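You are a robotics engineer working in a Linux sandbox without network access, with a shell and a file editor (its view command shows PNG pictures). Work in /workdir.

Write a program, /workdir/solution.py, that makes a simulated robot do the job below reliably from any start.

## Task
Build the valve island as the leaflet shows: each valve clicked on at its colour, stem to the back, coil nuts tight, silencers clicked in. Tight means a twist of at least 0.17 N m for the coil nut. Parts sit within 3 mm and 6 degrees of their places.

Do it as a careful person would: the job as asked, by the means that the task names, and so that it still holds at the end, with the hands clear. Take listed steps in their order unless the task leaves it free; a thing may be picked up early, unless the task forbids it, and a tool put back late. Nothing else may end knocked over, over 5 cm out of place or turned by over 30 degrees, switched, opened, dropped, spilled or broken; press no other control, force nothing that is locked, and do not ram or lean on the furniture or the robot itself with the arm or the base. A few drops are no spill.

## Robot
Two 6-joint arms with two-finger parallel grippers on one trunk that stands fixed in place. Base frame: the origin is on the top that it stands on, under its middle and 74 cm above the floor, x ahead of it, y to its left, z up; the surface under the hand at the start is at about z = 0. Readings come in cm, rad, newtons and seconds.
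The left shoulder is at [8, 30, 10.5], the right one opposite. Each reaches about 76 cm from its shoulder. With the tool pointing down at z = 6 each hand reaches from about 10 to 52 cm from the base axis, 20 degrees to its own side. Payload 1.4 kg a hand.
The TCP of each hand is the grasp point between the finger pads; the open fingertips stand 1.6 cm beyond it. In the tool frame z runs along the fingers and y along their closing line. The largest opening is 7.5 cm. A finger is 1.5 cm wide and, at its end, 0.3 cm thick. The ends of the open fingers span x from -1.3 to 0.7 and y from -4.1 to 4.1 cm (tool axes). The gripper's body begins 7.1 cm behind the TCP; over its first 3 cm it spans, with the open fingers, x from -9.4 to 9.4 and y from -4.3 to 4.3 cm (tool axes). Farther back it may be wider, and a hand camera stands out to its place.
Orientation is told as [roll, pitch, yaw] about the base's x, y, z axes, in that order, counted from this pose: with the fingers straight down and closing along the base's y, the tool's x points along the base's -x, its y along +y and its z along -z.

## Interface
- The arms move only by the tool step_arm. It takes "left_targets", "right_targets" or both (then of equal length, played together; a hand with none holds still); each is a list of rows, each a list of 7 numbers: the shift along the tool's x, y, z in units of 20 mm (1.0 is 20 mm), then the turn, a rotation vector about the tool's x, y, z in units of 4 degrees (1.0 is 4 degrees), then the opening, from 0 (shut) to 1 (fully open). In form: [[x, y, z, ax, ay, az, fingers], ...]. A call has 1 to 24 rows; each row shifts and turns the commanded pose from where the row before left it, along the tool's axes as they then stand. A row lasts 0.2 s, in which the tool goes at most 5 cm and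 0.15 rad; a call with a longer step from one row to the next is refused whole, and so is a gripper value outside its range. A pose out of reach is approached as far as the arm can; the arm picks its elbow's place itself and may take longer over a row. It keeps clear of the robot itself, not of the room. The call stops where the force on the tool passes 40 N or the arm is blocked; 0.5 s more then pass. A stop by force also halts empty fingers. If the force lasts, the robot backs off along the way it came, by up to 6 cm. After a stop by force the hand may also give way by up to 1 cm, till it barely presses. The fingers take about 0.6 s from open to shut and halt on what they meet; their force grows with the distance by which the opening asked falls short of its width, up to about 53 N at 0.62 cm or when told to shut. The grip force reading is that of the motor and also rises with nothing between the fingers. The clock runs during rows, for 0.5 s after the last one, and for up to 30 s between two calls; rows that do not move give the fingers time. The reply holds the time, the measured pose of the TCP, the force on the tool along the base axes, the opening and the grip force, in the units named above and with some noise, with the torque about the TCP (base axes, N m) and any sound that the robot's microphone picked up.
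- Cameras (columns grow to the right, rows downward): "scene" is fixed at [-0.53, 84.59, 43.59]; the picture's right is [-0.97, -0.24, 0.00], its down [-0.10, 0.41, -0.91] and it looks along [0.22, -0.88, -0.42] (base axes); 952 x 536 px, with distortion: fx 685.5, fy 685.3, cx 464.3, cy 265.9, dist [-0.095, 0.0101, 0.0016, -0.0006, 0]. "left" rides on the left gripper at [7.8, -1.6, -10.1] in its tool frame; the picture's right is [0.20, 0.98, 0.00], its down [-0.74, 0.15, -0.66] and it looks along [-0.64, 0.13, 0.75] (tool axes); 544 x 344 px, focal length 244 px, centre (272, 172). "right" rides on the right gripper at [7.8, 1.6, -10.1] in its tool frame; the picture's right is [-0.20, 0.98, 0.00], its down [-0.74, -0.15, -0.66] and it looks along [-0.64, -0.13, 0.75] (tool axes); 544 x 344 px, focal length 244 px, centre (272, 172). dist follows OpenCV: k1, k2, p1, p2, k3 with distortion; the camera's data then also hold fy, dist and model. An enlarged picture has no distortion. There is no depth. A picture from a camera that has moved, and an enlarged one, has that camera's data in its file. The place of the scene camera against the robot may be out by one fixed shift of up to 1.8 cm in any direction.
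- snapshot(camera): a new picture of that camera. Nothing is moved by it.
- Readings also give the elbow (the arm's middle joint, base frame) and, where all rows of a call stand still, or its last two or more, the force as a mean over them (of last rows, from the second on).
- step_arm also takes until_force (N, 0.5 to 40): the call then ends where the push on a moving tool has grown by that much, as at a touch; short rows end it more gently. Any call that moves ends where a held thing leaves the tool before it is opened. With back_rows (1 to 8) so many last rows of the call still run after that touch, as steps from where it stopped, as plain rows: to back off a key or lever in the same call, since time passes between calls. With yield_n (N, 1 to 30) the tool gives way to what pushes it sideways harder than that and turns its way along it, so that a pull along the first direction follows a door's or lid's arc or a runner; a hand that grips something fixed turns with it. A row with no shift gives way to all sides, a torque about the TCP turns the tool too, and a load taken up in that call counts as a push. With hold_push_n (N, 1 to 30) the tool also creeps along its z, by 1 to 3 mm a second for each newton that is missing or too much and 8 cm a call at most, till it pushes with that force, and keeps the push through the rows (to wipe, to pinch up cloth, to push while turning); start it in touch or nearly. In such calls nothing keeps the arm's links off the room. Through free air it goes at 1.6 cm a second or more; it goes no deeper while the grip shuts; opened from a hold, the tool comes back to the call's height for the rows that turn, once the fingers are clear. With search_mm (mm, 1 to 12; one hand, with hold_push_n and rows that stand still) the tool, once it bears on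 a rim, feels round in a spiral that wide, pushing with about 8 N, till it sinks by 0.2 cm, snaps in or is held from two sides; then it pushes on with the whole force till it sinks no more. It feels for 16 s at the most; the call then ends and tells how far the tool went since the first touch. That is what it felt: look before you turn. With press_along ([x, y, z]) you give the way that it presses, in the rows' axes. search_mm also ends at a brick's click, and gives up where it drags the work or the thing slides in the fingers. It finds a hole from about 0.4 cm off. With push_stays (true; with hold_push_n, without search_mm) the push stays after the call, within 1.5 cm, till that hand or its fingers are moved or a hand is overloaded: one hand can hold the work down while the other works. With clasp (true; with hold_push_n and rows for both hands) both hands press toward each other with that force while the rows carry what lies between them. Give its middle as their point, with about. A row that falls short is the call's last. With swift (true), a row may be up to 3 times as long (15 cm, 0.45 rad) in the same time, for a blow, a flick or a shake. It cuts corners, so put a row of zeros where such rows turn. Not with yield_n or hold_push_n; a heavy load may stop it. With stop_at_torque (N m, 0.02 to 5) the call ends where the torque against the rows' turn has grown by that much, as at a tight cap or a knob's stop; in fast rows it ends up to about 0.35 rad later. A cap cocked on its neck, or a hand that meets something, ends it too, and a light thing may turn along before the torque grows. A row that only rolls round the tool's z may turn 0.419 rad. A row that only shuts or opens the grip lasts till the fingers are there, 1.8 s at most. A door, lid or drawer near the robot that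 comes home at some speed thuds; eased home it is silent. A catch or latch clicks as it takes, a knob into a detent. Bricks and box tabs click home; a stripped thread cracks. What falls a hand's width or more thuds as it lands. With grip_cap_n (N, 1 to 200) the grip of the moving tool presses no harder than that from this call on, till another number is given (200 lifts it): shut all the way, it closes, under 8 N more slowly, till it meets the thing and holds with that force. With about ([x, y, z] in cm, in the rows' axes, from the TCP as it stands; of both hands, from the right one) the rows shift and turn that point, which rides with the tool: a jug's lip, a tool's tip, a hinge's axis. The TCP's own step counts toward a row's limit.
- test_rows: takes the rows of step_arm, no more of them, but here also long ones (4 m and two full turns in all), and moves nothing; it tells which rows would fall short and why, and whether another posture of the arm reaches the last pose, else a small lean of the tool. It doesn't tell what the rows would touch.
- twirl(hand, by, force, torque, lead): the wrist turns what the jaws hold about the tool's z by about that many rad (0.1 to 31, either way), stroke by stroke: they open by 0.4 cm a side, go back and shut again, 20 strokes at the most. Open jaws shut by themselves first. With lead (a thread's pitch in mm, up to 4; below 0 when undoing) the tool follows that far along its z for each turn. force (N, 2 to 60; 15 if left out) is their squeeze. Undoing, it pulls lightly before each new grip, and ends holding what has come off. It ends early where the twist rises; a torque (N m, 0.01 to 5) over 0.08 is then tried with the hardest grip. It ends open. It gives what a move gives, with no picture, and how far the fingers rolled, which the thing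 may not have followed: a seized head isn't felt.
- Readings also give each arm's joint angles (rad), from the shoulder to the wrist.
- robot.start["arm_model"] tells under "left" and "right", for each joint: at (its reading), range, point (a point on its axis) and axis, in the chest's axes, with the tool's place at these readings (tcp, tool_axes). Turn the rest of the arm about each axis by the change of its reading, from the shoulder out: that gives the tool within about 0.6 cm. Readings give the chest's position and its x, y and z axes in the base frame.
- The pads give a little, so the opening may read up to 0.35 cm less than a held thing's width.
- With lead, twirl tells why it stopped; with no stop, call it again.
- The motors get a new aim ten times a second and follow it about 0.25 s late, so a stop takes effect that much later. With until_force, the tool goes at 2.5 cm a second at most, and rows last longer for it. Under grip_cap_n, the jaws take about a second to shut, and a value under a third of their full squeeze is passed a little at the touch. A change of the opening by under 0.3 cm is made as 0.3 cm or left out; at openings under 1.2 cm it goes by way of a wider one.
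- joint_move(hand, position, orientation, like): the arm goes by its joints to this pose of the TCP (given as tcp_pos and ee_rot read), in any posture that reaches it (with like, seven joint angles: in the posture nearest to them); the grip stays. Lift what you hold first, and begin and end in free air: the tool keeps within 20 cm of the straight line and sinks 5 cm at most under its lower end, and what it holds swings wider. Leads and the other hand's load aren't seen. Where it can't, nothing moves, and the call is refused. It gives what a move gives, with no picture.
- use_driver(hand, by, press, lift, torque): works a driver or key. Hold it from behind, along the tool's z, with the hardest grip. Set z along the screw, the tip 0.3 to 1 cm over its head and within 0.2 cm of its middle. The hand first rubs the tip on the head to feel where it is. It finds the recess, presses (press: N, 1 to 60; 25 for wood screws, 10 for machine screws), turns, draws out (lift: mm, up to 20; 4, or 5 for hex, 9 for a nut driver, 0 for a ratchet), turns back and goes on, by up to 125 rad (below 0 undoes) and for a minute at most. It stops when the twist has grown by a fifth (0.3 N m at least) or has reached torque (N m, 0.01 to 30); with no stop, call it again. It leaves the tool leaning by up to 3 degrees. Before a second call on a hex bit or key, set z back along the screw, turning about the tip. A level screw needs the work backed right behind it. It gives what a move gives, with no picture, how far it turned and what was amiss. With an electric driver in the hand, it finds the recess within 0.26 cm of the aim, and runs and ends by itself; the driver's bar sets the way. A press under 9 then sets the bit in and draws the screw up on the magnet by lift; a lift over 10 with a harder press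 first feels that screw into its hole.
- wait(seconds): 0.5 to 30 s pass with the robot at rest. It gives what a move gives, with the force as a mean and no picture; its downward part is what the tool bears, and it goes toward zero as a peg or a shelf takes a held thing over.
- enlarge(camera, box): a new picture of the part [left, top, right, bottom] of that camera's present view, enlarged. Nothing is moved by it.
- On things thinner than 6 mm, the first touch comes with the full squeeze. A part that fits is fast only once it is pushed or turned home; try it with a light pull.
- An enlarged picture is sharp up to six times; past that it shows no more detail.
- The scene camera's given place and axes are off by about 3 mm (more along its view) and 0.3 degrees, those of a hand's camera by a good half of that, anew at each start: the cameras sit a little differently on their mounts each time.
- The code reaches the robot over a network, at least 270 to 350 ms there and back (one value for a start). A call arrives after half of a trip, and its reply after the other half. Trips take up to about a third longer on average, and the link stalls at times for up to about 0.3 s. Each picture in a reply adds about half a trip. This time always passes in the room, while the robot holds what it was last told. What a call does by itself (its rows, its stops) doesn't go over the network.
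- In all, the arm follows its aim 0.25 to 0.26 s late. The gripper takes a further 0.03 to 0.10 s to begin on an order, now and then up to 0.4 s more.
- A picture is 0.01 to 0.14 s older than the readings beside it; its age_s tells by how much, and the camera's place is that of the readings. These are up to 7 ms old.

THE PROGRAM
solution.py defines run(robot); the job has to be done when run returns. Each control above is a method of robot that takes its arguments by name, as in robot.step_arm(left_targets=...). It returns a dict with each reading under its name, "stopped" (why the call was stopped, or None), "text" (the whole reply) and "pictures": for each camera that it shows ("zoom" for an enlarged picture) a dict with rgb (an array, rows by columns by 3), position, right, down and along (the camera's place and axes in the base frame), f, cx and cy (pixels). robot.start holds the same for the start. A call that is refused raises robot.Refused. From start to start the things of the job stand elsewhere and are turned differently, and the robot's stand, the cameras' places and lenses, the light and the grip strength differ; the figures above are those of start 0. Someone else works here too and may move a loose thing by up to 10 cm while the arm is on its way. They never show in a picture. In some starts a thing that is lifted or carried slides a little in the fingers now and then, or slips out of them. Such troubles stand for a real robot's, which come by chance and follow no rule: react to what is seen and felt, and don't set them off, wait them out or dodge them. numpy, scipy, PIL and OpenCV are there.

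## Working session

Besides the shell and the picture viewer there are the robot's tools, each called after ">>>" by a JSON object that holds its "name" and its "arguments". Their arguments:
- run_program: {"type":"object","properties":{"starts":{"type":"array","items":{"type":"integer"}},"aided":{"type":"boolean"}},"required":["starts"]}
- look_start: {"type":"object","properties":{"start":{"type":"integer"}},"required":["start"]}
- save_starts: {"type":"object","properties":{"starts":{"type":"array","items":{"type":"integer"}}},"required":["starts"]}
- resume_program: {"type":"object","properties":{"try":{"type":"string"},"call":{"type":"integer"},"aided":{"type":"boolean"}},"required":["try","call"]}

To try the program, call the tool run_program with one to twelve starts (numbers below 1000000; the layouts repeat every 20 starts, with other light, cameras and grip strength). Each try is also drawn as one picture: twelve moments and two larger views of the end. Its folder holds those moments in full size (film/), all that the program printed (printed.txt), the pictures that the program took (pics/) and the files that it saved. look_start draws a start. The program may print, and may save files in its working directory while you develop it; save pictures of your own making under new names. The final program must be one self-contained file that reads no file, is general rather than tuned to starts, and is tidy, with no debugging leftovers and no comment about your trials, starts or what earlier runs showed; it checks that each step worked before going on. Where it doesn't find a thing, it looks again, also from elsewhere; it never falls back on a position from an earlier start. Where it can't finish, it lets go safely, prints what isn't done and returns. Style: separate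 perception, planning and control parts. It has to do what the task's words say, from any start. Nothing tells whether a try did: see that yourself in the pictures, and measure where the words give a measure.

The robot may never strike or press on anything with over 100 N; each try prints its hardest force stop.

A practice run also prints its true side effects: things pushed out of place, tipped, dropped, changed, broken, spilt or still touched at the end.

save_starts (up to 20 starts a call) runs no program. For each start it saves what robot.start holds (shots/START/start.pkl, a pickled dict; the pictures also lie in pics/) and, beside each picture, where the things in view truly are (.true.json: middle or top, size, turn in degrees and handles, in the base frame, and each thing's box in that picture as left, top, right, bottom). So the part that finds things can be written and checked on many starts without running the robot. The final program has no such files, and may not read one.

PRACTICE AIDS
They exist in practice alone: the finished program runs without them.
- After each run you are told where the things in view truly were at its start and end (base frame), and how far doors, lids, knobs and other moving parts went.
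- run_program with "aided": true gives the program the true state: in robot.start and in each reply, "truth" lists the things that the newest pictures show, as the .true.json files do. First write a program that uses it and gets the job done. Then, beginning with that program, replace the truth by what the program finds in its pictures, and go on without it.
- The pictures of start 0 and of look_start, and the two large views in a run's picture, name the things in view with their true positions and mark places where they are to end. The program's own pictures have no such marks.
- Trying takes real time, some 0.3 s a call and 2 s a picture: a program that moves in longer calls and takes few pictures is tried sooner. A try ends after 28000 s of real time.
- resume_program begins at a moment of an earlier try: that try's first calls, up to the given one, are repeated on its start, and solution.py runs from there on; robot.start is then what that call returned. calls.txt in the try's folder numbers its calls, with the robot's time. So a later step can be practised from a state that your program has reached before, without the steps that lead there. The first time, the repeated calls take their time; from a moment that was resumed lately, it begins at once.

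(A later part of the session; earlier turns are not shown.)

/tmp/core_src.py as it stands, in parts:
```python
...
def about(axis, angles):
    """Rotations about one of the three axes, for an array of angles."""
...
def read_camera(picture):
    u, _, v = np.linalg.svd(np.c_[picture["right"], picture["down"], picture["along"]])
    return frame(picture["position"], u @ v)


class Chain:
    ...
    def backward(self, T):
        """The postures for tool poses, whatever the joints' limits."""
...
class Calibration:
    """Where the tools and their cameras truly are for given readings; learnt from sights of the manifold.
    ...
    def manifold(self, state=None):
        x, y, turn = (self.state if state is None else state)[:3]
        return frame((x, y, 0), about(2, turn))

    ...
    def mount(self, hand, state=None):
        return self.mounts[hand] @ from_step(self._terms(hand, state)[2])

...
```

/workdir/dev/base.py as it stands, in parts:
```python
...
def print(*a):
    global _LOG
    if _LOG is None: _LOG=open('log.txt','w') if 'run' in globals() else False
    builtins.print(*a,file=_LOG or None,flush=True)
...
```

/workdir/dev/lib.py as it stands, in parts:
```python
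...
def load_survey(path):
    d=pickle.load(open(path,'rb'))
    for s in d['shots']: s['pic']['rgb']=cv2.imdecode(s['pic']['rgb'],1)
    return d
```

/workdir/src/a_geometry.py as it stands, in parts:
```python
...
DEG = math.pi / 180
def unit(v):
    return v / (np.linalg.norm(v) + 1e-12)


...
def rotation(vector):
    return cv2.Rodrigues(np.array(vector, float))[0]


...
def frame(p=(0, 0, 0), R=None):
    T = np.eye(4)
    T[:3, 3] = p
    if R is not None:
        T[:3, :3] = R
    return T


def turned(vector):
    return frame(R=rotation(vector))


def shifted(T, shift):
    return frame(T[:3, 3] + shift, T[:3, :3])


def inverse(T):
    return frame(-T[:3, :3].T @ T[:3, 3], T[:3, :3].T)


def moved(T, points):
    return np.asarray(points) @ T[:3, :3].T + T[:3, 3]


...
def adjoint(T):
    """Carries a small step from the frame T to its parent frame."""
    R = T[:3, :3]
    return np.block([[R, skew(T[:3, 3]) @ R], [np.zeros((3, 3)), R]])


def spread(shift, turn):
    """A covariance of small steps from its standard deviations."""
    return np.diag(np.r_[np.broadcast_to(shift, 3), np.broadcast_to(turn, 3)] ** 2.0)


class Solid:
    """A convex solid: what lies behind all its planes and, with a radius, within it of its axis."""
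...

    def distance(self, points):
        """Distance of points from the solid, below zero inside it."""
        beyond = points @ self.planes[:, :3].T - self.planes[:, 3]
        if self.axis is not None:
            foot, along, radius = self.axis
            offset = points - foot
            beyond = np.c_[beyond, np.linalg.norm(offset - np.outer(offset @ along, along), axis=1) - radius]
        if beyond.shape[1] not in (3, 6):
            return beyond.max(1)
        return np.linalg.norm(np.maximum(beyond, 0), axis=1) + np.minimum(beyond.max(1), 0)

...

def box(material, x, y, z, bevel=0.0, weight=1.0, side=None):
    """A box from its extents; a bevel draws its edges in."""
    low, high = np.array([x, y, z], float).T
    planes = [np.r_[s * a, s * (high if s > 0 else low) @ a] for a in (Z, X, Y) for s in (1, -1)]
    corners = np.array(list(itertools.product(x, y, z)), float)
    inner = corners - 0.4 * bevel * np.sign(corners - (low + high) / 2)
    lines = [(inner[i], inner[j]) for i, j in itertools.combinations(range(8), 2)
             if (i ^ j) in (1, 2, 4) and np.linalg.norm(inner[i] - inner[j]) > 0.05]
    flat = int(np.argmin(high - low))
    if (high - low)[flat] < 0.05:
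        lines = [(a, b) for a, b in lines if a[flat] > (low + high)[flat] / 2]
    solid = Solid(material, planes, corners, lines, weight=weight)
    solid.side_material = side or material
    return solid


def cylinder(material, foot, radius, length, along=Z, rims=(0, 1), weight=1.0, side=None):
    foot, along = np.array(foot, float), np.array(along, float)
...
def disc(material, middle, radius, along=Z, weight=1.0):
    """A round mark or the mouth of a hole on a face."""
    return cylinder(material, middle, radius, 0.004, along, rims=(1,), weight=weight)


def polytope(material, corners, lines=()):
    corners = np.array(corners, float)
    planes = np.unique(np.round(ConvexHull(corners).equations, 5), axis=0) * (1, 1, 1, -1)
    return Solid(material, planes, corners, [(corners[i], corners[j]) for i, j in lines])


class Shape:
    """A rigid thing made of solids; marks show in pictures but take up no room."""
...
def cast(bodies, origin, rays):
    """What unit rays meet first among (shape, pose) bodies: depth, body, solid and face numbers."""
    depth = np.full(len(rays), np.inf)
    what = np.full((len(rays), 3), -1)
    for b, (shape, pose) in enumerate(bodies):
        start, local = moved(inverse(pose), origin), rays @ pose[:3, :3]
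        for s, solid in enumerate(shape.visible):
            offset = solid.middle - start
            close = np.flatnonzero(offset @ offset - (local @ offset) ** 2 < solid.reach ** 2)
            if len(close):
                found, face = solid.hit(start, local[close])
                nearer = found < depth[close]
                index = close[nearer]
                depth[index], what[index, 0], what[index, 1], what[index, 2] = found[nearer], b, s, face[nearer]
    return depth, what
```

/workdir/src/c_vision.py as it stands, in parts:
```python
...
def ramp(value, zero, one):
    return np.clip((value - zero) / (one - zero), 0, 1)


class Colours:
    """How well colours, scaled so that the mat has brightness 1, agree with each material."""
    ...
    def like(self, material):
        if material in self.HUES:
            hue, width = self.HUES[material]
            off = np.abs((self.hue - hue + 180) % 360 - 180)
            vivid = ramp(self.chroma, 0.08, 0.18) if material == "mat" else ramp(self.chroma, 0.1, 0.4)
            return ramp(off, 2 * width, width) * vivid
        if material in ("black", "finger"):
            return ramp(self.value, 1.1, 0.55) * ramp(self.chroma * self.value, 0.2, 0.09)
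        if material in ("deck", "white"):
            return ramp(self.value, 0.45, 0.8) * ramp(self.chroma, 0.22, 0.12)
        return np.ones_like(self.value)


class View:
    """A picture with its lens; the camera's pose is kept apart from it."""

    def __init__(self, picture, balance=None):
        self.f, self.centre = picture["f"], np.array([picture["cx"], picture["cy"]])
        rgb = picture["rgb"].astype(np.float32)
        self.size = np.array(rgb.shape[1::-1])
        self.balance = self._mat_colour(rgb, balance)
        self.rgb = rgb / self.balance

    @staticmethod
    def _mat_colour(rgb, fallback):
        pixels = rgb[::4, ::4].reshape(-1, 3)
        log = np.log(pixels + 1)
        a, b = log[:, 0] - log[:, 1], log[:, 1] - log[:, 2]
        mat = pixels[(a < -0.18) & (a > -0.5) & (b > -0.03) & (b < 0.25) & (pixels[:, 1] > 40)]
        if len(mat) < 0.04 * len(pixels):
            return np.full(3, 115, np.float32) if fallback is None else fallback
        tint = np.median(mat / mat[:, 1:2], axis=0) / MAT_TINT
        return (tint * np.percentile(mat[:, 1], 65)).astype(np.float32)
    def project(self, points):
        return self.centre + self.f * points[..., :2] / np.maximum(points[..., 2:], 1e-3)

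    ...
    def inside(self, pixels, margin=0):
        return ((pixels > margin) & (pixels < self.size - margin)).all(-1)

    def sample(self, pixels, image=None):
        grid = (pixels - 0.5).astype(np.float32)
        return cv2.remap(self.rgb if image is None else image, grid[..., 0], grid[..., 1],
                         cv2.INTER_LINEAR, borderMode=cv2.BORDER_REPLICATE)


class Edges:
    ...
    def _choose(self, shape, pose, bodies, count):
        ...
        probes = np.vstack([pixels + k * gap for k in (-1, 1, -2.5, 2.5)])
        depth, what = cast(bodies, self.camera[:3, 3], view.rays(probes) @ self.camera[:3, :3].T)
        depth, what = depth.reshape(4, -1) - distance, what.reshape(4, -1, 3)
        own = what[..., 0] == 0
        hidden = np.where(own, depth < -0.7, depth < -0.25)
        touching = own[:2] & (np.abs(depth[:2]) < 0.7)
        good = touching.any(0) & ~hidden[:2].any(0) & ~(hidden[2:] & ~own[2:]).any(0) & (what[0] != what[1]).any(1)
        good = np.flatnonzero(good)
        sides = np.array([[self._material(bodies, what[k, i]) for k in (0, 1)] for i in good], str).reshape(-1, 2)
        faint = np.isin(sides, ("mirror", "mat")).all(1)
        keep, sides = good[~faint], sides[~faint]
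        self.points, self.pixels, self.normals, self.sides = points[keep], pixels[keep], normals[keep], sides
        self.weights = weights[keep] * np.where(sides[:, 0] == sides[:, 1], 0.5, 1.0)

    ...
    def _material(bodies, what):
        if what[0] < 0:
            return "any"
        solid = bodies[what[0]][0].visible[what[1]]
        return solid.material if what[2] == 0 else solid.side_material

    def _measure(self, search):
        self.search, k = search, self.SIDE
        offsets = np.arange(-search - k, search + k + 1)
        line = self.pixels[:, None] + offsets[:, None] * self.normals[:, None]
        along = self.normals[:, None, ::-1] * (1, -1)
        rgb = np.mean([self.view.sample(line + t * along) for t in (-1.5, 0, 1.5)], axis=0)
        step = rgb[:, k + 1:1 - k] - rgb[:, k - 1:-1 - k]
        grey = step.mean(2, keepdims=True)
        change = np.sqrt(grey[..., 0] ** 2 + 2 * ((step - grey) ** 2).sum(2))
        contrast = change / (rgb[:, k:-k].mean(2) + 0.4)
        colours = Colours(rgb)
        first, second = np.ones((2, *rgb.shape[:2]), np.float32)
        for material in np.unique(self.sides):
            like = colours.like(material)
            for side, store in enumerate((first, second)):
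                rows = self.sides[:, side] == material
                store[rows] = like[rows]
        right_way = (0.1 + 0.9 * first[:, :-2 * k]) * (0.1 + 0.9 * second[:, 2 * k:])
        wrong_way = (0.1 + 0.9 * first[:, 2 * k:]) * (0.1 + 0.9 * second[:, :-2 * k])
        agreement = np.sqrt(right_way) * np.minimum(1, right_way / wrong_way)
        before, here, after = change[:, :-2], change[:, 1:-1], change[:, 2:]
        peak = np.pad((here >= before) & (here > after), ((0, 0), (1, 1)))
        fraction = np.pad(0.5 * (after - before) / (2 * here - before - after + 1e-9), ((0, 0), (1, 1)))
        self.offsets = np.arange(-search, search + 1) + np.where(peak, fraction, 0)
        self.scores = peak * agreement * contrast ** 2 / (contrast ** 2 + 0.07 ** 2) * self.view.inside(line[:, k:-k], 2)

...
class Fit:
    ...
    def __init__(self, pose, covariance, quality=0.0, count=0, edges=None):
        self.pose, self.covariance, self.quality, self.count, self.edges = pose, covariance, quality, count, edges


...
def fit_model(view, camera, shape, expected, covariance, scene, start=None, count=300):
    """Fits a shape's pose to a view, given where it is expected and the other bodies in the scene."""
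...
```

View /workdir/v/a.png

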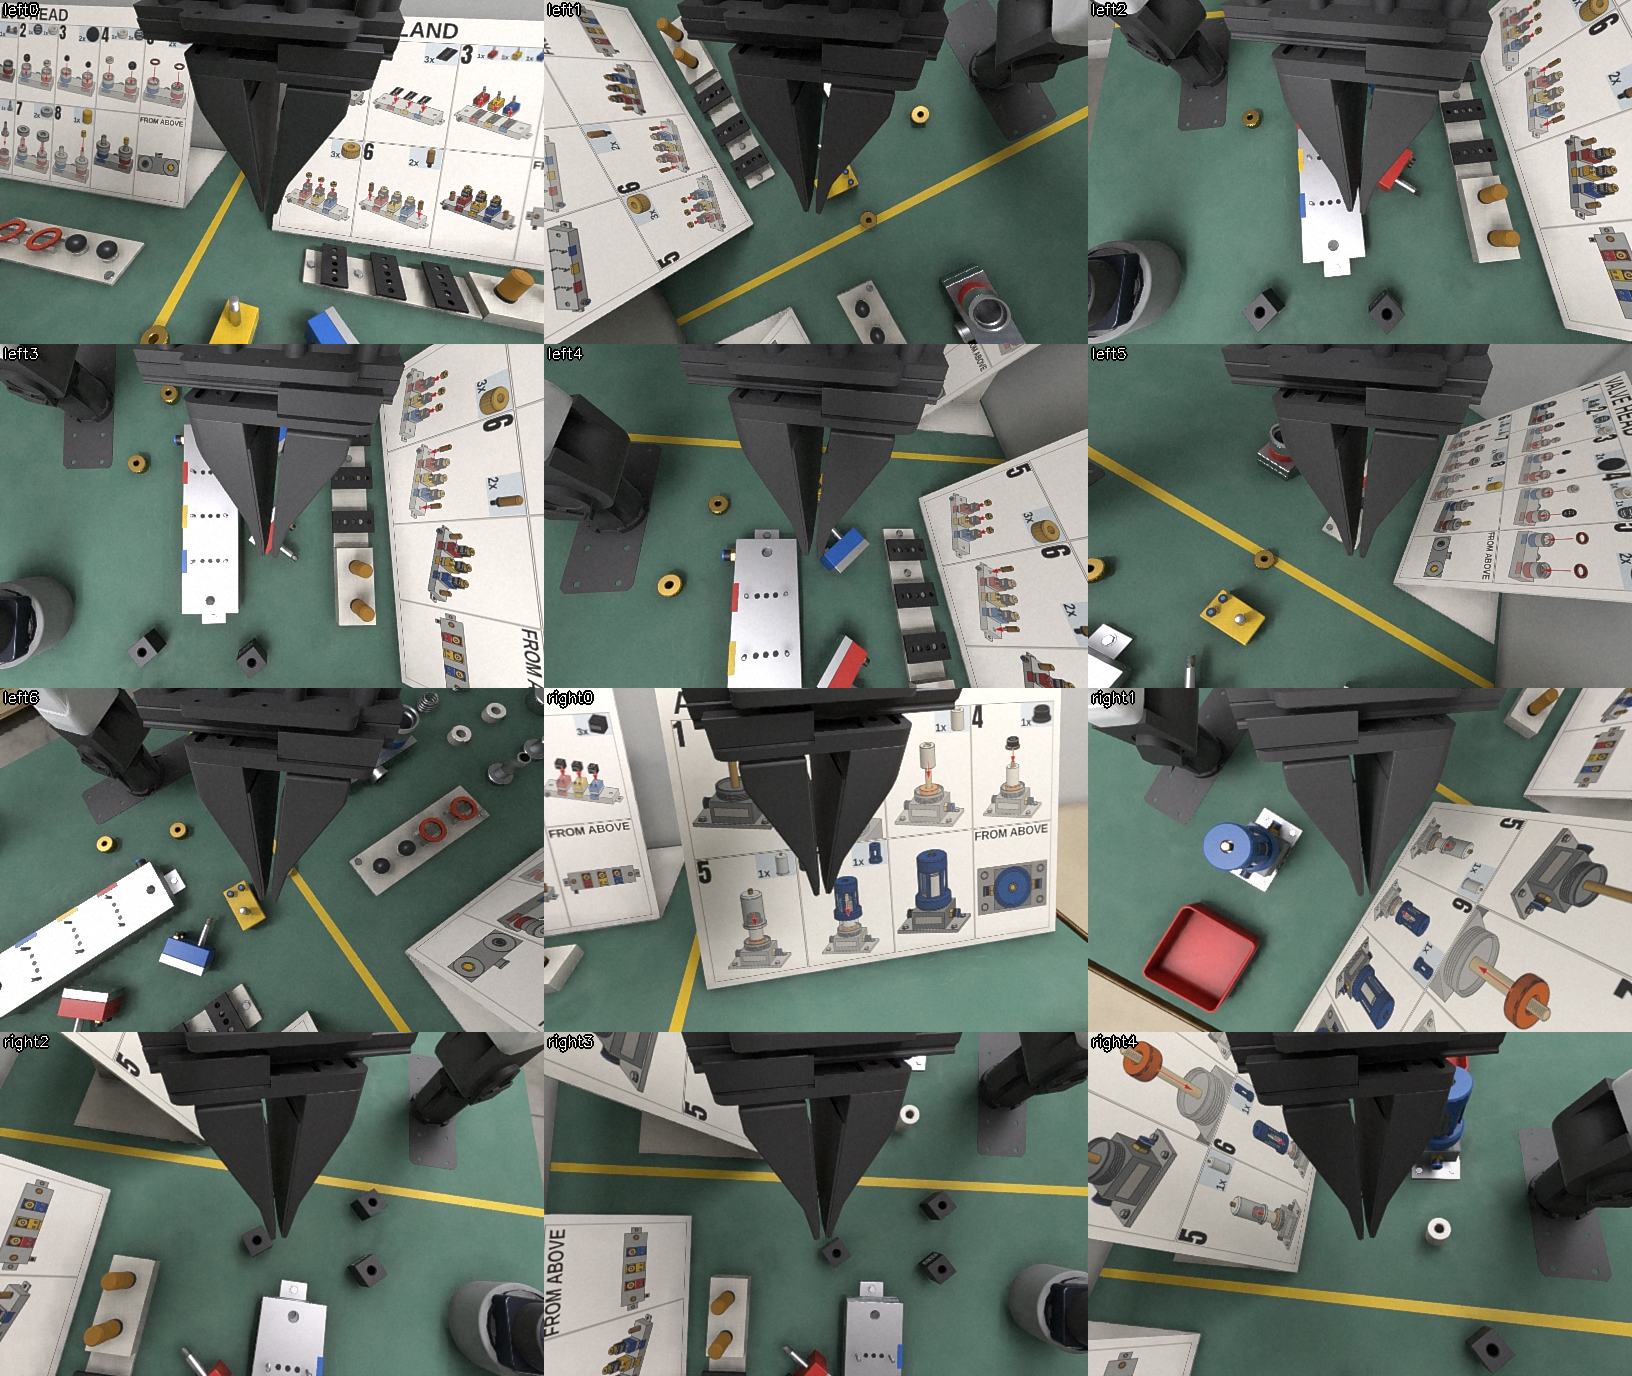

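>>> {"name": "run_program", "arguments": {"starts": [5,8,10,13,16,19], "aided": true}}

```text
start 5: the program ran to its end; ended at 71 s after 34 calls; force stops 0; side effects: none; picture: runs/013_start5/film.png
truly, at the start (base frame, cm): black gasket middle [43.2, 3.8, 1.6], turned -90.0 degrees; solenoid coil middle [11.1, -9.7, 1.4], turned -176.0 degrees; black gasket middle [43.2, -2.2, 1.6], turned -90.0 degrees; solenoid coil middle [31.7, -27.1, 1.4], turned 38.0 degrees; black gasket middle [43.2, -8.2, 1.6], turned -90.0 degrees; solenoid coil middle [32.7, -5.0, 1.4], turned -157.0 degrees; red valve middle [35.9, -10.7, 3.4], turned -89.0 degrees; coil nut middle [2.9, 16.5, 0.7], turned -3.0 degrees; yellow valve middle [23.9, 14.5, 1.6], turned -2.0 degrees; coil nut middle [37.6, 24.3, 0.7], turned -37.0 degrees; blue valve middle [33.4, 3.1, 1.6], turned -151.0 degrees; coil nut middle [43.0, 13.0, 0.7], turned 48.0 degrees; silencer middle [43.2, -14.2, 2.9], turned -90.0 degrees; silencer middle [46.9, -17.7, 0.9], turned 81.0 degrees; valve ball middle [38.7, 31.0, 2.1], turned -90.0 degrees; valve ball middle [38.7, 35.4, 2.1], turned -90.0 degrees
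truly, at the end (base frame, cm): black gasket middle [43.2, 3.8, 1.6], turned -90.0 degrees; solenoid coil middle [11.1, -9.7, 1.4], turned -176.0 degrees; black gasket middle [43.2, -2.2, 1.6], turned -90.0 degrees; solenoid coil middle [31.7, -27.1, 1.4], turned 38.0 degrees; black gasket middle [43.2, -8.2, 1.6], turned -90.0 degrees; solenoid coil middle [32.7, -5.0, 1.4], turned -157.0 degrees; red valve middle [35.9, -10.7, 3.4], turned -89.0 degrees; coil nut middle [2.9, 16.5, 0.7], turned -3.0 degrees; yellow valve middle [23.9, 14.5, 1.6], turned -2.0 degrees; coil nut middle [37.6, 24.3, 0.7], turned -37.0 degrees; blue valve middle [33.4, 3.1, 1.6], turned -151.0 degrees; coil nut middle [43.0, 13.0, 0.7], turned 48.0 degrees; silencer middle [43.2, -14.2, 2.9], turned -90.0 degrees; silencer middle [46.9, -17.7, 0.9], turned 81.0 degrees; filter bowl middle [20.7, -57.0, 8.2], turned -90.0 degrees; valve head body middle [24.9, 40.0, 3.3], turned -90.0 degrees

start 8: the program ran to its end; ended at 72 s after 34 calls; force stops 0; side effects: none; picture: runs/013_start8/film.png
truly, at the start (base frame, cm): black gasket middle [48.2, 18.8, 1.6], turned -90.0 degrees; solenoid coil middle [11.5, -7.1, 1.4], turned -133.0 degrees; black gasket middle [48.2, 12.8, 1.6], turned -90.0 degrees; solenoid coil middle [32.4, -15.2, 1.4], turned -72.0 degrees; black gasket middle [48.2, 6.8, 1.6], turned -90.0 degrees; solenoid coil middle [36.1, -7.3, 1.4], turned -72.0 degrees; red valve middle [38.9, 7.3, 3.4], turned -117.0 degrees; coil nut middle [22.0, 26.0, 0.7], turned -169.0 degrees; yellow valve middle [38.1, 18.9, 1.6], turned -178.0 degrees; coil nut middle [32.4, 28.7, 0.7], turned 59.0 degrees; blue valve middle [39.2, 13.3,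 3.4], turned -90.0 degrees; coil nut middle [41.4, 31.2, 0.7], turned 124.0 degrees; silencer middle [43.9, -0.1, 0.9], turned 70.0 degrees; silencer middle [42.9, -11.7, 0.9], turned 179.0 degrees; new element middle [25.7, -29.0, 1.7], turned -90.0 degrees; air filter leaflet middle [52.6, -44.0, 13.3], turned -90.0 degrees
truly, at the end (base frame, cm): black gasket middle [48.2, 18.8, 1.6], turned -90.0 degrees; solenoid coil middle [11.5, -7.1, 1.4], turned -133.0 degrees; black gasket middle [48.2, 12.8, 1.6], turned -90.0 degrees; solenoid coil middle [32.4, -15.2, 1.4], turned -72.0 degrees; black gasket middle [48.2, 6.8, 1.6], turned -90.0 degrees; solenoid coil middle [36.1, -7.3, 1.4], turned -72.0 degrees; red valve middle [38.9, 7.3, 3.4], turned -117.0 degrees; coil nut middle [22.0, 26.0, 0.7], turned -169.0 degrees; yellow valve middle [38.1, 18.9, 1.6], turned -178.0 degrees; coil nut middle [32.4, 28.7, 0.7], turned 59.0 degrees; blue valve middle [39.2, 13.3, 3.4], turned -90.0 degrees; coil nut middle [41.4, 31.2, 0.7], turned 124.0 degrees; silencer middle [43.9, -0.1, 0.9], turned 70.0 degrees; silencer middle [42.9, -11.7, 0.9], turned 179.0 degrees; filter bowl middle [25.7, -42.0, 8.2], turned -90.0 degrees; bowl guard middle [25.7, -42.0, 7.7], turned -90.0 degrees

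start 10: the program ran to its end; ended at 72 s after 34 calls; force stops 0; side effects: none; picture: runs/013_start10/film.png
truly, at the start (base frame, cm): black gasket middle [43.2, 18.8, 1.6], turned -90.0 degrees; solenoid coil middle [11.4, -9.3, 1.4], turned -30.0 degrees; black gasket middle [43.2, 12.8, 1.6], turned -90.0 degrees; solenoid coil middle [30.1, -11.6, 1.4], turned 71.0 degrees; black gasket middle [43.2, 6.8, 1.6], turned -90.0 degrees; solenoid coil middle [36.2, -5.1, 1.4], turned 145.0 degrees; red valve middle [33.1, 7.1, 1.6], turned 32.0 degrees; coil nut middle [17.2, 10.6, 0.7], turned 7.0 degrees; yellow valve middle [26.0, 27.3, 3.4], turned -64.0 degrees; coil nut middle [36.5, 22.5, 0.7], turned -172.0 degrees; blue valve middle [34.2, 15.8, 3.4], turned -81.0 degrees; coil nut middle [34.6, 29.4, 0.7], turned 117.0 degrees; silencer middle [43.2, 0.8, 2.9], turned -90.0 degrees; silencer middle [37.6, -14.6, 0.9], turned -110.0 degrees; new element middle [20.7, -29.0, 1.7], turned -90.0 degrees; filter bowl middle [20.7, -42.0, 8.2], turned -90.0 degrees
truly, at the end (base frame, cm): black gasket middle [43.2, 18.8, 1.6], turned -90.0 degrees; solenoid coil middle [11.4, -9.3, 1.4], turned -30.0 degrees; black gasket middle [43.2, 12.8, 1.6], turned -90.0 degrees; solenoid coil middle [30.1, -11.6, 1.4], turned 71.0 degrees; black gasket middle [43.2, 6.8, 1.6], turned -90.0 degrees; solenoid coil middle [36.2, -5.1, 1.4], turned 145.0 degrees; red valve middle [33.1, 7.1, 1.6], turned 32.0 degrees; coil nut middle [17.2, 10.6, 0.7], turned 7.0 degrees; yellow valve middle [26.0, 27.3, 3.4], turned -64.0 degrees; coil nut middle [36.5, 22.5, 0.7], turned -172.0 degrees; blue valve middle [34.2, 15.8, 3.4], turned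 -81.0 degrees; coil nut middle [34.6, 29.4, 0.7], turned 117.0 degrees; silencer middle [43.2, 0.8, 2.9], turned -90.0 degrees; silencer middle [37.6, -14.6, 0.9], turned -110.0 degrees; filter bowl middle [20.7, -42.0, 8.2], turned -90.0 degrees; bowl guard middle [20.7, -42.0, 7.7], turned -90.0 degrees

start 13: the program ran to its end; ended at 70 s after 34 calls; force stops 0; side effects: none; picture: runs/013_start13/film.png
truly, at the start (base frame, cm): black gasket middle [48.2, 8.8, 1.6], turned -90.0 degrees; solenoid coil middle [34.4, -20.9, 1.4], turned -83.0 degrees; black gasket middle [48.2, 2.8, 1.6], turned -90.0 degrees; solenoid coil middle [26.2, -20.2, 1.4], turned 73.0 degrees; black gasket middle [48.2, -3.2, 1.6], turned -90.0 degrees; solenoid coil middle [42.7, -18.8, 1.4], turned 166.0 degrees; red valve middle [35.3, -9.6, 1.6], turned 118.0 degrees; coil nut middle [22.1, 18.5, 0.7], turned -160.0 degrees; yellow valve middle [40.0, 14.6, 3.4], turned -113.0 degrees; coil nut middle [23.3, 10.6, 0.7], turned -27.0 degrees; blue valve middle [38.9, 5.3, 1.6], turned -105.0 degrees; coil nut middle [46.4, 20.8, 0.7], turned 136.0 degrees; silencer middle [51.9, -12.0, 0.9], turned -92.0 degrees; silencer middle [48.2, -14.2, 2.9], turned -90.0 degrees; valve ball middle [43.7, 36.0, 2.1], turned -90.0 degrees; valve ball middle [43.7, 40.4, 2.1], turned -90.0 degrees
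truly, at the end (base frame, cm): black gasket middle [48.2, 8.8, 1.6], turned -90.0 degrees; solenoid coil middle [34.4, -20.9, 1.4], turned -83.0 degrees; black gasket middle [48.2, 2.8, 1.6], turned -90.0 degrees; solenoid coil middle [26.2, -20.2, 1.4], turned 73.0 degrees; black gasket middle [48.2, -3.2, 1.6], turned -90.0 degrees; solenoid coil middle [42.7, -18.8, 1.4], turned 166.0 degrees; red valve middle [35.3, -9.6, 1.6], turned 118.0 degrees; coil nut middle [22.1, 18.5, 0.7], turned -160.0 degrees; yellow valve middle [40.0, 14.6, 3.4], turned -113.0 degrees; coil nut middle [23.3, 10.6, 0.7], turned -27.0 degrees; blue valve middle [38.9, 5.3, 1.6], turned -105.0 degrees; coil nut middle [46.4, 20.8, 0.7], turned 136.0 degrees; silencer middle [51.9, -12.0, 0.9], turned -92.0 degrees; silencer middle [48.2, -14.2, 2.9], turned -90.0 degrees; filter bowl middle [25.7, -52.0, 8.2], turned -90.0 degrees; bowl guard middle [25.7, -52.0, 7.7], turned -90.0 degrees

start 16: the program ran to its end; ended at 71 s after 34 calls; force stops 0; side effects: none; picture: runs/013_start16/film.png
truly, at the start (base frame, cm): black gasket middle [48.2, 18.8, 1.6], turned -90.0 degrees; solenoid coil middle [18.1, -9.2, 1.4], turned -173.0 degrees; black gasket middle [48.2, 12.8, 1.6], turned -90.0 degrees; solenoid coil middle [31.2, -10.6, 1.4], turned 11.0 degrees; black gasket middle [48.2, 6.8, 1.6], turned -90.0 degrees; solenoid coil middle [40.3, -1.2, 1.4], turned -23.0 degrees; red valve middle [37.4, 7.0, 1.6], turned 33.0 degrees; coil nut middle [27.4, 27.4, 0.7], turned 75.0 degrees; yellow valve middle [37.5, 20.4, 3.4], turned -84.0 degrees; coil nut middle [22.2, 19.2, 0.7], turned -92.0 degrees; blue valve middle [39.8, 13.5, 3.4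], turned -89.0 degrees; coil nut middle [39.4, 25.2, 0.7], turned 80.0 degrees; silencer middle [54.0, 2.8, 0.9], turned 4.0 degrees; silencer middle [50.2, -11.4, 0.9], turned 47.0 degrees; new element middle [25.7, -29.0, 1.7], turned -90.0 degrees; air filter leaflet middle [52.6, -44.0, 13.3], turned -90.0 degrees
truly, at the end (base frame, cm): black gasket middle [48.2, 18.8, 1.6], turned -90.0 degrees; solenoid coil middle [18.1, -9.2, 1.4], turned -173.0 degrees; black gasket middle [48.2, 12.8, 1.6], turned -90.0 degrees; solenoid coil middle [31.2, -10.6, 1.4], turned 11.0 degrees; black gasket middle [48.2, 6.8, 1.6], turned -90.0 degrees; solenoid coil middle [40.3, -1.2, 1.4], turned -23.0 degrees; red valve middle [37.4, 7.0, 1.6], turned 33.0 degrees; coil nut middle [27.4, 27.4, 0.7], turned 75.0 degrees; yellow valve middle [37.5, 20.4, 3.4], turned -84.0 degrees; coil nut middle [22.2, 19.2, 0.7], turned -92.0 degrees; blue valve middle [39.8, 13.5, 3.4], turned -89.0 degrees; coil nut middle [39.4, 25.2, 0.7], turned 80.0 degrees; silencer middle [54.0, 2.8, 0.9], turned 4.0 degrees; silencer middle [50.2, -11.4, 0.9], turned 47.0 degrees; filter bowl middle [25.7, -42.0, 8.2], turned -90.0 degrees; bowl guard middle [25.7, -42.0, 7.7], turned -90.0 degrees

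start 19: the program ran to its end; ended at 71 s after 34 calls; force stops 0; side effects: none; picture: runs/013_start19/film.png
truly, at the start (base frame, cm): black gasket middle [48.2, 8.8, 1.6], turned -90.0 degrees; black gasket middle [48.2, 2.8, 1.6], turned -90.0 degrees; solenoid coil middle [35.8, -22.7, 1.4], turned -105.0 degrees; black gasket middle [48.2, -3.2, 1.6], turned -90.0 degrees; solenoid coil middle [35.8, -14.8, 1.4], turned 89.0 degrees; red valve middle [37.6, -3.2, 1.6], turned -77.0 degrees; yellow valve middle [31.3, 18.5, 1.6], turned -120.0 degrees; coil nut middle [44.7, 25.6, 0.7], turned 164.0 degrees; blue valve middle [39.6, 5.1, 3.4], turned -72.0 degrees; coil nut middle [38.5, 19.1, 0.7], turned 86.0 degrees; silencer middle [43.5, -11.2, 0.9], turned -133.0 degrees; silencer middle [48.2, -14.2, 2.9], turned -90.0 degrees; valve ball middle [43.7, 36.0, 2.1], turned -90.0 degrees; valve ball middle [43.7, 40.4, 2.1], turned -90.0 degrees; red gasket middle [43.7, 45.4, 1.6], turned -90.0 degrees; valve head body middle [29.9, 45.0, 3.3], turned -90.0 degrees
truly, at the end (base frame, cm): black gasket middle [48.2, 8.8, 1.6], turned -90.0 degrees; solenoid coil middle [15.0, -16.9, 1.4], turned 118.0 degrees; black gasket middle [48.2, 2.8, 1.6], turned -90.0 degrees; solenoid coil middle [35.8, -22.7, 1.4], turned -105.0 degrees; black gasket middle [48.2, -3.2, 1.6], turned -90.0 degrees; solenoid coil middle [35.8, -14.8, 1.4], turned 89.0 degrees; red valve middle [37.6, -3.2, 1.6], turned -77.0 degrees; coil nut middle [9.4, 9.8, 0.7], turned 141.0 degrees; yellow valve middle [31.3, 18.5, 1.6], turned -120.0 degrees; coil nut middle [44.7, 25.6, 0.7], turned 164.0 degrees; blue valve middle [39.6, 5.1, 3.4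], turned -72.0 degrees; coil nut middle [38.5, 19.1, 0.7], turned 86.0 degrees; baffle nut middle [25.7, -52.0, 9.4], turned -90.0 degrees; filter bowl middle [25.7, -52.0, 8.2], turned -90.0 degrees; bowl guard middle [25.7, -52.0, 7.7], turned -90.0 degrees; clogged element middle [25.7, -52.0, 6.9], turned -90.0 degrees
```

```bash
cd /workdir; cat > src/b_models.py <<'E'


# ======================================================================================
# Models of the things. Each has its origin at the middle of its foot, z up and x to the back.
# ======================================================================================

COLOURS = ("red", "yellow", "blue")
STATIONS = (5.8, 0.0, -5.8)
PORTS = (10.8, -10.8)
DECK = 2.5
PIN_PITCH, PIN_HEIGHT = 2.1, 1.2
GASKET_HEIGHT = 0.4
VALVE_HEIGHT, STEM_X, STEM_TOP = 2.9, 1.0, 6.7
COIL_HEIGHT, NUT_HEIGHT = 2.8, 1.3
SPIGOT, SILENCER_HEIGHT = 1.4, 5.0
POSTS, POST_TOP = (6.0, 0.0, -6.0), 1.4
SOCKETS, SOCKET_FLOOR = (-12.0, -17.0), 0.4
FINGER_TIP = 1.6


def manifold_shape(colours):
    solids = [box("metal", (-3.6, 3.6), (-12.4, 12.4), (0, DECK)),
              box("metal", (-1.6, 1.6), (-14.4, 14.4), (0, 0.4), weight=0),
              cylinder("any", (-3.6, PORTS[0], 1.5), 0.8, 2.0, -X, weight=0)]
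    solids += [cylinder("steel", (0, y, 0.4), 0.6, 0.6, weight=0) for y in (13.5, -13.5)]
    marks = [disc("any", (0, y, DECK), 0.68) for y in PORTS]
    for y, colour in zip(STATIONS, colours):
        solids += [cylinder("steel", (x, y, DECK), 0.25, PIN_HEIGHT, weight=0) for x in (-PIN_PITCH, PIN_PITCH)]
        marks += [disc("black", (x, y, DECK), 0.3) for x in (-1, 0, 1)]
        marks += [box(colour, (-3.61, -3.0), (y - 1.5, y + 1.5), (1.1, DECK + 0.01))]
    return Shape(solids, marks)


def valve_shape(colour):
    solids = [box(colour, (-2.8, 2.8), (-1.6, 1.6), (0.95, VALVE_HEIGHT), bevel=0.1),
              box("metal", (-2.8, 2.8), (-1.6, 1.6), (0, 0.95)),
              cylinder("steel", (STEM_X, 0, VALVE_HEIGHT), 0.45, 2.8, rims=()),
              cylinder("steel", (STEM_X, 0, VALVE_HEIGHT + 2.8), 0.4, STEM_TOP - VALVE_HEIGHT - 2.8, rims=())]
    for y in (0.8, -0.8):
        solids += [cylinder("any", (-2.0, y, VALVE_HEIGHT), 0.48, 0.35, weight=0),
                   cylinder("any", (-2.0, y, VALVE_HEIGHT + 0.35), 0.42, 0.55, side="black")]
    return Shape(solids)


def finger_shape(sign):
    """A finger in the tool's frame, with its pad at y = 0."""
    tip = [(x, sign * y, z) for x, y, z in (
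        (0.6, 0, 1.6), (0.6, 0.25, 1.6), (-0.7, 0, 1.6), (-0.7, 0.25, 1.6),
        (0.65, 0, -0.7), (0.65, 0.75, -0.7), (-2.7, 0, -0.7), (-2.7, 0.75, -0.7))]
    blade = tip[4:] + [(x, sign * y, z) for x, y, z in (
        (0.7, 0.3, -6.0), (0.7, 2.3, -6.0), (-5.6, 0.3, -4.0), (-5.6, 1.7, -4.0), (-6, 0.3, -6.0), (-6, 2.3, -6.0))]
    root = [(x, sign * y, z) for y in (0.3, 2.3) for x, z in (
        (0.7, -6.0), (0.7, -7.2), (-5.6, -4.0), (-9.4, -5.6), (-9.4, -7.2))]
    return Shape([polytope("finger", corners) for corners in (tip, blade, root)])


TABLE = Shape([box("mat", (-30, 90), (-120, 120), (-5, 0), weight=0)])
RACK = Shape([box("white", (-2.4, 2.4), (-9.5, 9.5), (0, 0.6)), box("white", (-2.4, 2.4), (-19.5, -9.5), (0, 1.8))]
             + [box("white", (-1.8, 1.8), (y - 0.8, y + 0.8), (0.6, POST_TOP), weight=0) for y in POSTS],
             [disc("any", (0, y, 1.8), 0.6) for y in SOCKETS])
FINGERS = {sign: finger_shape(sign) for sign in (1, -1)}
PALM = Shape([box("finger", (-9.4, 0.8), (-4.3, 4.3), (-9.4, -6.4)),
              box("finger", (-9.3, -7.0), (-2.0, 2.0), (-11.4, -9.4)),
              cylinder("finger", (-4.4, 0, -21), 3.0, 11.6)])


def hand_bodies(tool, width):
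    return [(PALM, tool)] + [(FINGERS[s], tool @ frame(Y * s * width / 2)) for s in (1, -1)]


def spins(count):
    return np.array([turned(Z * 2 * math.pi * k / count) for k in range(count)])


class Kind:
    """A sort of part.

    ways: the turns after which it can rest, each with the yaw after which it looks the same again
    alike: the turns about its own z that change nothing
    pinches: where it can be gripped: point, closing axis, width, and how far the fingertips may pass the point
    stored: its height above the table where the rack holds it
    """

    def __init__(self, name, colour, shape, ways, alike, pinches, stored=None):
        self.name, self.colour, self.shape, self.stored = name, colour, shape, stored
        self.alike, self.pinches = spins(alike), pinches
        self.round = alike > 4
        self.body = shape.solids[0].middle
        self.rests = [(self._resting(turn), period) for turn, period in ways]

    def _resting(self, turn):
        R = rotation(turn)
        return frame(np.r_[-(R @ self.body)[:2], -(self.shape.corners @ R.T)[:, 2].min()], R)


FULL, HALF, QUARTER, UPRIGHT = 2 * math.pi, math.pi, math.pi / 2, np.zeros(3)
GASKET = Kind("gasket", "black",
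              Shape([box("black", (-2.8, 2.8), (-1.5, 1.5), (0, GASKET_HEIGHT))],
                    [disc("any", (x, 0, GASKET_HEIGHT), 0.3, weight=0.3) for x in (-PIN_PITCH, -1, 0, 1, PIN_PITCH)]),
              [(UPRIGHT, HALF)], 2, [((0, 0, 0.2), Y, 3.0, (0.1, 0.35))], stored=POST_TOP)
VALVES = {colour: Kind(colour + " valve", colour, valve_shape(colour),
                       [(UPRIGHT, FULL), (X * QUARTER, FULL), (-X * QUARTER, FULL), (Y * QUARTER, FULL), (-Y * QUARTER, FULL)],
                       1, [((0, 0, 1.6), Y, 3.2, (0.6, 1.1)), ((0, 0, 1.5), X, 5.6, (0.2, 0.6, 1.1))])
          for colour in COLOURS}
COIL = Kind("coil", "black",
            Shape([box("black", (-1.4, 1.4), (-1.4, 1.4), (0, COIL_HEIGHT))],
                  [disc("black", (0, 0, COIL_HEIGHT), 0.56), disc("black", (0, 0, 0), 0.56, -Z)]),
            [(UPRIGHT, QUARTER), (X * QUARTER, HALF)], 1,
            [((0, 0, 1.4), axis, 2.8, (0.5, 0.9)) for axis in (X, Y)])
NUT = Kind("coil nut", "brass",
           Shape([cylinder("brass", (0, 0, 0), 1.2, NUT_HEIGHT, side="knurl")], [disc("any", (0, 0, NUT_HEIGHT), 0.45)]),
           [(UPRIGHT, 0), (X * QUARTER, HALF)], 24, [((0, 0, 0.65), Y, 2.4, (0.1, 0.35))])
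SILENCER = Kind("silencer", "orange",
                Shape([cylinder("orange", (0, 0, SPIGOT + 0.5), 0.9, SILENCER_HEIGHT - SPIGOT - 0.5),
                       cylinder("black", (0, 0, SPIGOT), 0.95, 0.5), cylinder("black", (0, 0, 0), 0.5, SPIGOT)]),
                [(UPRIGHT, 0), (Y * QUARTER, FULL), (Y * HALF, 0)], 24,
                [((0, 0, 3.3), Y, 1.8, (0.3, 0.6, 1.1)), ((0, 0, 2.5), Z, 5.0, (0.3, 0.6))], stored=SOCKET_FLOOR)
NEEDED = {GASKET: 3, **{kind: 1 for kind in VALVES.values()}, COIL: 3, NUT: 3, SILENCER: 2}
E
python - <<'E'
import re
p='/workdir/src/a_geometry.py';s=open(p).read()
s=s.replace('''def box(material, x, y, z, bevel=0.0, weight=1.0, side=None):''','''def box(material, x, y, z, bevel=0.0, weight=1.0):''')
s=s.replace('''    solid = Solid(material, planes, corners, lines, weight=weight)
    solid.side_material = side or material
    return solid


def cylinder''','''    return Solid(material, planes, corners, lines, weight=weight)


def cylinder''')
s=s.replace('''    def distance(self, points):
        """Distance of points from the solid''','''    def face(self, number, R):
        """What a face looks like when the solid is turned by R: metal mirrors the mat unless it faces up."""
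        if number == len(self.planes):
            return self.side_material
        if self.material == "metal":
            return "deck" if R[2] @ self.planes[number, :3] > 0.5 else "mirror"
        return self.material

    def distance(self, points):
        """Distance of points from the solid''')
s=s.replace('''    return depth, what''','''    return depth, what


def materials(bodies, what):
    """The material of each face that cast has met."""
    faces, index = np.unique((what + 1) @ (4096, 64, 1), return_inverse=True)
    names = [bodies[f // 4096 - 1][0].visible[f // 64 % 64 - 1].face(f % 64 - 1, bodies[f // 4096 - 1][1][:3, :3])
             if f else "none" for f in faces]
    return np.array(names, str)[index]''')
open(p,'w').write(s)
p='/workdir/src/c_vision.py';s=open(p).read()
s=s.replace('''np.array([[self._material(bodies, what[k, i]) for k in (0, 1)] for i in good], str).reshape(-1, 2)''','''np.c_[materials(bodies, what[0, good]), materials(bodies, what[1, good])]''')
i=s.index('    @staticmethod\n    def _material');j=s.index('    def _measure')
s=s[:i]+s[j:]
s=s.replace('''        if material in ("deck", "white"):''','''        if material == "knurl":
            return np.maximum(ramp(np.abs(self.hue - 65), 50, 30), ramp(self.value, 0.5, 0.25))
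        if material == "steel":
            return 1 - 0.6 * self.like("mat")
        if material in ("deck", "white"):''')
open(p,'w').write(s)
E
cat > src/d_detect.py <<'E'


# ======================================================================================
# Perception: finding things in one picture
# ======================================================================================

FIELD_LOW, FIELD_HIGH = np.array([-6.0, -62.0]), np.array([66.0, 70.0])
UNTELLING = ("none", "any", "mirror")


class Shot:
    """A picture from a hand's camera, with the arm's posture and opening when it was taken."""

    def __init__(self, picture, hand, width, calibration, balance=None):
        self.hand, self.width, self.calibration = hand, width, calibration
        self.view = View(picture, balance)
        self.q = calibration.chains[hand].backward(read_camera(picture) @ inverse(calibration.mounts[hand]))
        self.colours = Colours(cv2.GaussianBlur(self.view.rgb, (0, 0), max(0.6, self.view.f / 400)))
        self.sighted = None

    @property
    def camera(self):
        """The camera's true pose: by the manifold where that was sighted, else by the calibration."""
        if self.sighted is None:
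            return self.calibration.camera(self.hand, self.q)
        return self.calibration.manifold() @ inverse(self.sighted)

    @property
    def tool(self):
        return self.camera @ inverse(self.calibration.mount(self.hand))

    def hand_bodies(self):
        return hand_bodies(self.tool, self.width)

    def pixels(self, points):
        return self.view.project(moved(inverse(self.camera), points))

    def rays(self, pixels):
        return self.view.rays(pixels) @ self.camera[:3, :3].T

    def on_level(self, pixels, height):
        rays, eye = self.rays(pixels), self.camera[:3, 3]
        return eye + rays * (height - eye[2]) / np.minimum(rays[:, 2:], -1e-3)

    def sees(self, points, bodies=()):
        """Which points lie in the picture, hidden neither by the hand nor by other bodies."""
        offsets = np.atleast_2d(points) - self.camera[:3, 3]
        distance = np.linalg.norm(offsets, axis=1)
        depth = cast(self.hand_bodies() + list(bodies), self.camera[:3, 3], offsets / distance[:, None])[0]
        return self.view.inside(self.pixels(np.atleast_2d(points)), 2) & (depth > distance - 0.2)

    def covered(self, bodies, margin=1):
        """A mask of the pixels that bodies cover."""
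        columns, rows = np.meshgrid(*(np.arange(2, n, 4) for n in self.view.size))
        depth = cast(bodies, self.camera[:3, 3], self.rays(np.c_[columns.ravel(), rows.ravel()]))[0]
        mask = cv2.dilate(np.isfinite(depth).reshape(rows.shape).astype(np.uint8), np.ones((2 * margin + 1,) * 2))
        return cv2.resize(mask, tuple(self.view.size.tolist()), interpolation=cv2.INTER_NEAREST) > 0


def round_kernel(size):
    return cv2.getStructuringElement(cv2.MORPH_ELLIPSE, (size, size))


def patches(shot, colour, hidden, height=1.5, narrowest=1.5, largest=45):
    """The middles of the patches of a colour, as places at a height above the table."""
    grid = np.stack(np.meshgrid(*(np.arange(a, b, 0.2) for a, b in zip(FIELD_LOW, FIELD_HIGH)), indexing="ij"), -1)
    pixels = shot.pixels(np.dstack([grid, np.full(grid.shape[:2], height)]))
    like = shot.view.sample(pixels, (shot.colours.like(colour) * ~hidden).astype(np.float32))
    mask = ((like > 0.4) & shot.view.inside(pixels)).astype(np.uint8)
    if narrowest:
        mask = cv2.morphologyEx(mask, cv2.MORPH_CLOSE, round_kernel(7))
        mask = cv2.morphologyEx(mask, cv2.MORPH_OPEN, round_kernel(int(narrowest / 0.2)))
    _, _, stats, middles = cv2.connectedComponentsWithStats(mask)
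    return [np.r_[FIELD_LOW + 0.2 * middle[::-1], height]
            for area, middle in zip(stats[1:, cv2.CC_STAT_AREA] * 0.04, middles[1:]) if 0.4 < area < largest]


def manifold_guesses(shot):
    """Poses and colour orders of the manifold, from three coloured tabs in a row."""
    hidden = shot.covered(shot.hand_bodies(), 0)
    tabs = {c: patches(shot, c, hidden, DECK - 0.2, 0, 9) for c in COLOURS}
    for order in itertools.permutations(COLOURS):
        for first, middle, last in itertools.product(*(tabs[c] for c in order)):
            row = first - last
            if (abs(np.linalg.norm(row) - 2 * STATIONS[0]) < 1.8 and row[1] > 2 * abs(row[0])
                    and np.linalg.norm((first + last) / 2 - middle) < 0.9):
                R = about(2, math.atan2(-row[0], row[1]))
                yield frame(middle * (1, 1, 0) + R @ X * 3.4, R), order


class Window:
    """A coarse grid of pixels round a place, on which the colours of a shape at rest are tried."""

    STEP, SLIDE = 0.25, 8

    def __init__(self, shot, place, reach, others):
        self.shot, self.eye = shot, shot.camera[:3, 3]
        local = moved(inverse(shot.camera), place)
        self.spacing = self.STEP * shot.view.f / local[2]
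        half = int(reach * np.linalg.norm(local) / local[2] / self.STEP) + 1 + self.SLIDE
        steps = np.arange(-half, half + 1) * self.spacing
        self.middle = shot.pixels(place)
        self.grid = self.middle + np.stack(np.meshgrid(steps, steps), -1)
        rays = shot.rays(self.grid.reshape(-1, 2))
        open_view = cast(others, self.eye, rays)[0] > np.linalg.norm(local) - 0.5
        self.open = open_view.reshape(self.grid.shape[:2]) & shot.view.inside(self.grid)
        self.colours = Colours(shot.view.sample(self.grid, cv2.blur(shot.view.rgb, (max(1, int(self.spacing)),) * 2)))
        self.inner = rays.reshape(*self.grid.shape[:2], 3)[self.SLIDE:-self.SLIDE, self.SLIDE:-self.SLIDE]
        self.gains = {}

    def best_place(self, shape, pose, pivot):
        """Slides a pose to where its colours fit best. Returns the area that they gain, and the pose."""
        what = cast([(shape, pose)], self.eye, self.inner.reshape(-1, 3))[1]
        faces = materials([(shape, pose)], what).reshape(self.inner.shape[:2])
        score = np.zeros((2 * self.SLIDE + 1,) * 2, np.float32)
        for material in set(np.unique(faces)) - set(UNTELLING):
            if material not in self.gains:
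                gain = self.colours.like(material) - (0.7 if material in ("steel", "knurl") else 0.45)
                self.gains[material] = (gain * self.open).astype(np.float32)
            score += cv2.matchTemplate(self.gains[material], (faces == material).astype(np.float32), cv2.TM_CCORR)
        row, column = np.unravel_index(score.argmax(), score.shape)
        point = moved(pose, pivot)
        pixel = self.shot.pixels(point) + (np.array([column, row]) - self.SLIDE) * self.spacing
        return score.max() * self.STEP ** 2, shifted(pose, self.shot.on_level(pixel, point[2])[0] - point)


def resting_guesses(shot, kind, place, levels, others, count=3):
    """The few poses at rest near a place whose colours agree best with the picture."""
    reach = np.linalg.norm(kind.shape.corners - kind.body, axis=1).max()
    window, tried = Window(shot, place, reach, others), []
    for number, (rest, period) in enumerate(kind.rests):
        for level in levels(kind, number):
            spot = shot.on_level(window.middle, level + moved(rest, kind.body)[2])[0]
            for yaw in np.arange(0, period + 1e-6 * (period == 0), 15 * DEG):
                pose = frame((spot[0], spot[1], level), about(2, yaw)) @ rest
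                tried.append((*window.best_place(kind.shape, pose, kind.body), (number, level), yaw, period))
    tried.sort(key=lambda t: -t[0])
    chosen = []
    for gain, pose, way, yaw, period in tried:
        if gain > max(0.5, 0.8 * tried[0][0]) and all(
                way != w or abs((yaw - y + period / 2) % period - period / 2) > 25 * DEG for _, w, y in chosen):
            chosen.append((pose, way, yaw))
    return [pose for pose, _, _ in chosen[:count]]


def resting_doubt(pose, shift, yaw, height=0.05, tilt=0.4 * DEG):
    """Covariance of a small step of a thing that may slide and turn on what carries it."""
    turn = adjoint(frame(R=pose[:3, :3].T))
    return turn @ spread((shift, shift, height), (tilt, tilt, yaw)) @ turn.T


def colour_agreement(shot, shape, pose, others):
    """The share of a shape's picture that has the right colours, and the share of it that is in sight."""
    corners = shot.pixels(moved(pose, shape.corners))
    grid = np.stack(np.meshgrid(*np.linspace(corners.min(0), corners.max(0), 28).T), -1)
    rays, eye = shot.rays(grid.reshape(-1, 2)), shot.camera[:3, 3]
    depth, what = cast([(shape, pose)], eye, rays)
    faces = materials([(shape, pose)], what)
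    telling = ~np.isin(faces, UNTELLING)
    in_sight = telling & (depth < cast(others, eye, rays)[0] + 0.05) & shot.view.inside(grid).ravel()
    colours = Colours(shot.view.sample(grid))
    agreeing = sum(colours.like(m).ravel()[in_sight & (faces == m)].sum() for m in np.unique(faces[in_sight]))
    return agreeing / (in_sight.sum() + 1e-9), in_sight.sum() / (telling.sum() + 1e-9)


def fit_part(shot, shape, pose, covariance, others):
    """Fits a part by its edges. The fit's quality also counts its colours, and its share tells how much was in sight."""
    fit = fit_model(shot.view, shot.camera, shape, pose, covariance, others, count=150)
    agreement, fit.share = colour_agreement(shot, shape, fit.pose, others)
    fit.quality = math.sqrt(fit.quality) * agreement
    return fit


def label_evidence(shot, pose, others):
    """For each side of a coil, counted from its -x face: above zero where the light label shows, below where not."""
    across, up = np.meshgrid(np.linspace(-0.9, 0.9, 13), (-1.05, -0.9, -0.25, 0, 0.25, 0.9, 1.05))
    face = np.stack([np.full(up.shape, -1.41), across, up + COIL_HEIGHT / 2], -1)
    evidence = np.zeros(4)
    for side, spin in enumerate(spins(4)):
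        points = moved(pose @ spin, face)
        pixels = shot.pixels(points)
        facing = -(pose @ spin)[:3, 0] @ unit(shot.camera[:3, 3] - points[3, 6])
        if facing > 0.15 and shot.sees(points.reshape(-1, 3), others).mean() > 0.9:
            grey = shot.view.sample(pixels).mean(2)
            ratio = (np.percentile(grey[2:5], 70) + 0.03) / (np.median(grey[[0, 1, 5, 6]]) + 0.03)
            sharpness = ramp(np.linalg.norm(pixels[0, 6] - pixels[-1, 6]), 4, 16) * ramp(facing, 0.15, 0.35)
            evidence[side] = sharpness * np.clip((ratio - 1.4) / 0.3, -1, 2)
    return evidence
E
sed -i 's/self.pose, self.covariance, self.quality, self.count, self.edges = pose, covariance, quality, count, edges/self.pose, self.covariance, self.quality, self.count, self.edges = pose, covariance, quality, count, edges\n        self.share = 0.0/' src/c_vision.py
cd dev; cat > t.py <<'E'
from lib import *
ims=[]
for path in sorted(glob.glob('../runs/01[03]_start*/survey.pkl')):
    d=load_survey(path);cal=Calibration(d['start']);t=time.time();o=[]
    for i,s in enumerate(d['shots']):
        sh=Shot(s['pic'],s['h'],s['width'],cal)
        for P,order in manifold_guesses(sh):
            A=adjoint(frame([-3.4,0,2.5]));cov=A@spread((.3,.3,.8),(4*DEG,4*DEG,2*DEG))@A.T
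            F=fit_model(sh.view,sh.camera,manifold_shape(order),P,cov,sh.hand_bodies()+[(TABLE,np.eye(4))])
            o.append('%s%d %s %.2f/%d'%(s['h'][0],i%7,''.join(c[0] for c in order),F.quality,F.count))
    print(path[8:-11],'%.1fs'%(time.time()-t),o)
E
python t.py
```

```text
010_start0 1.3s ['l0 yrb 0.14/195', 'l2 yrb 0.12/221', 'l3 ryb 0.69/218', 'l3 yrb 0.11/243', 'l4 yrb 0.10/226', 'l6 ryb 0.53/201', 'l6 ybr 0.12/225', 'l6 bry 0.31/235']
013_start10 1.3s ['l0 yrb 0.12/200', 'l2 ryb 0.70/164', 'l3 ryb 0.56/235', 'l3 yrb 0.09/241', 'l3 bry 0.41/182', 'l4 yrb 0.10/227']
013_start13 1.2s ['l2 ryb 0.70/171', 'l3 ryb 0.51/203', 'l3 yrb 0.09/189', 'l3 bry 0.35/220', 'r3 ryb 0.82/216']
013_start16 1.0s []
013_start19 1.1s ['l3 ryb 0.64/197', 'l3 yrb 0.17/124', 'l3 bry 0.41/200', 'r3 ryb 0.77/210']
013_start5 1.2s ['l3 yrb 0.07/186', 'l3 bry 0.29/208', 'r2 ryb 0.64/176', 'r3 ryb 0.61/232', 'r6 ryb 0.75/215']
013_start8 1.2s ['l2 yrb 0.17/70', 'l3 ryb 0.62/195', 'l3 yrb 0.08/227', 'l3 bry 0.11/205']
```

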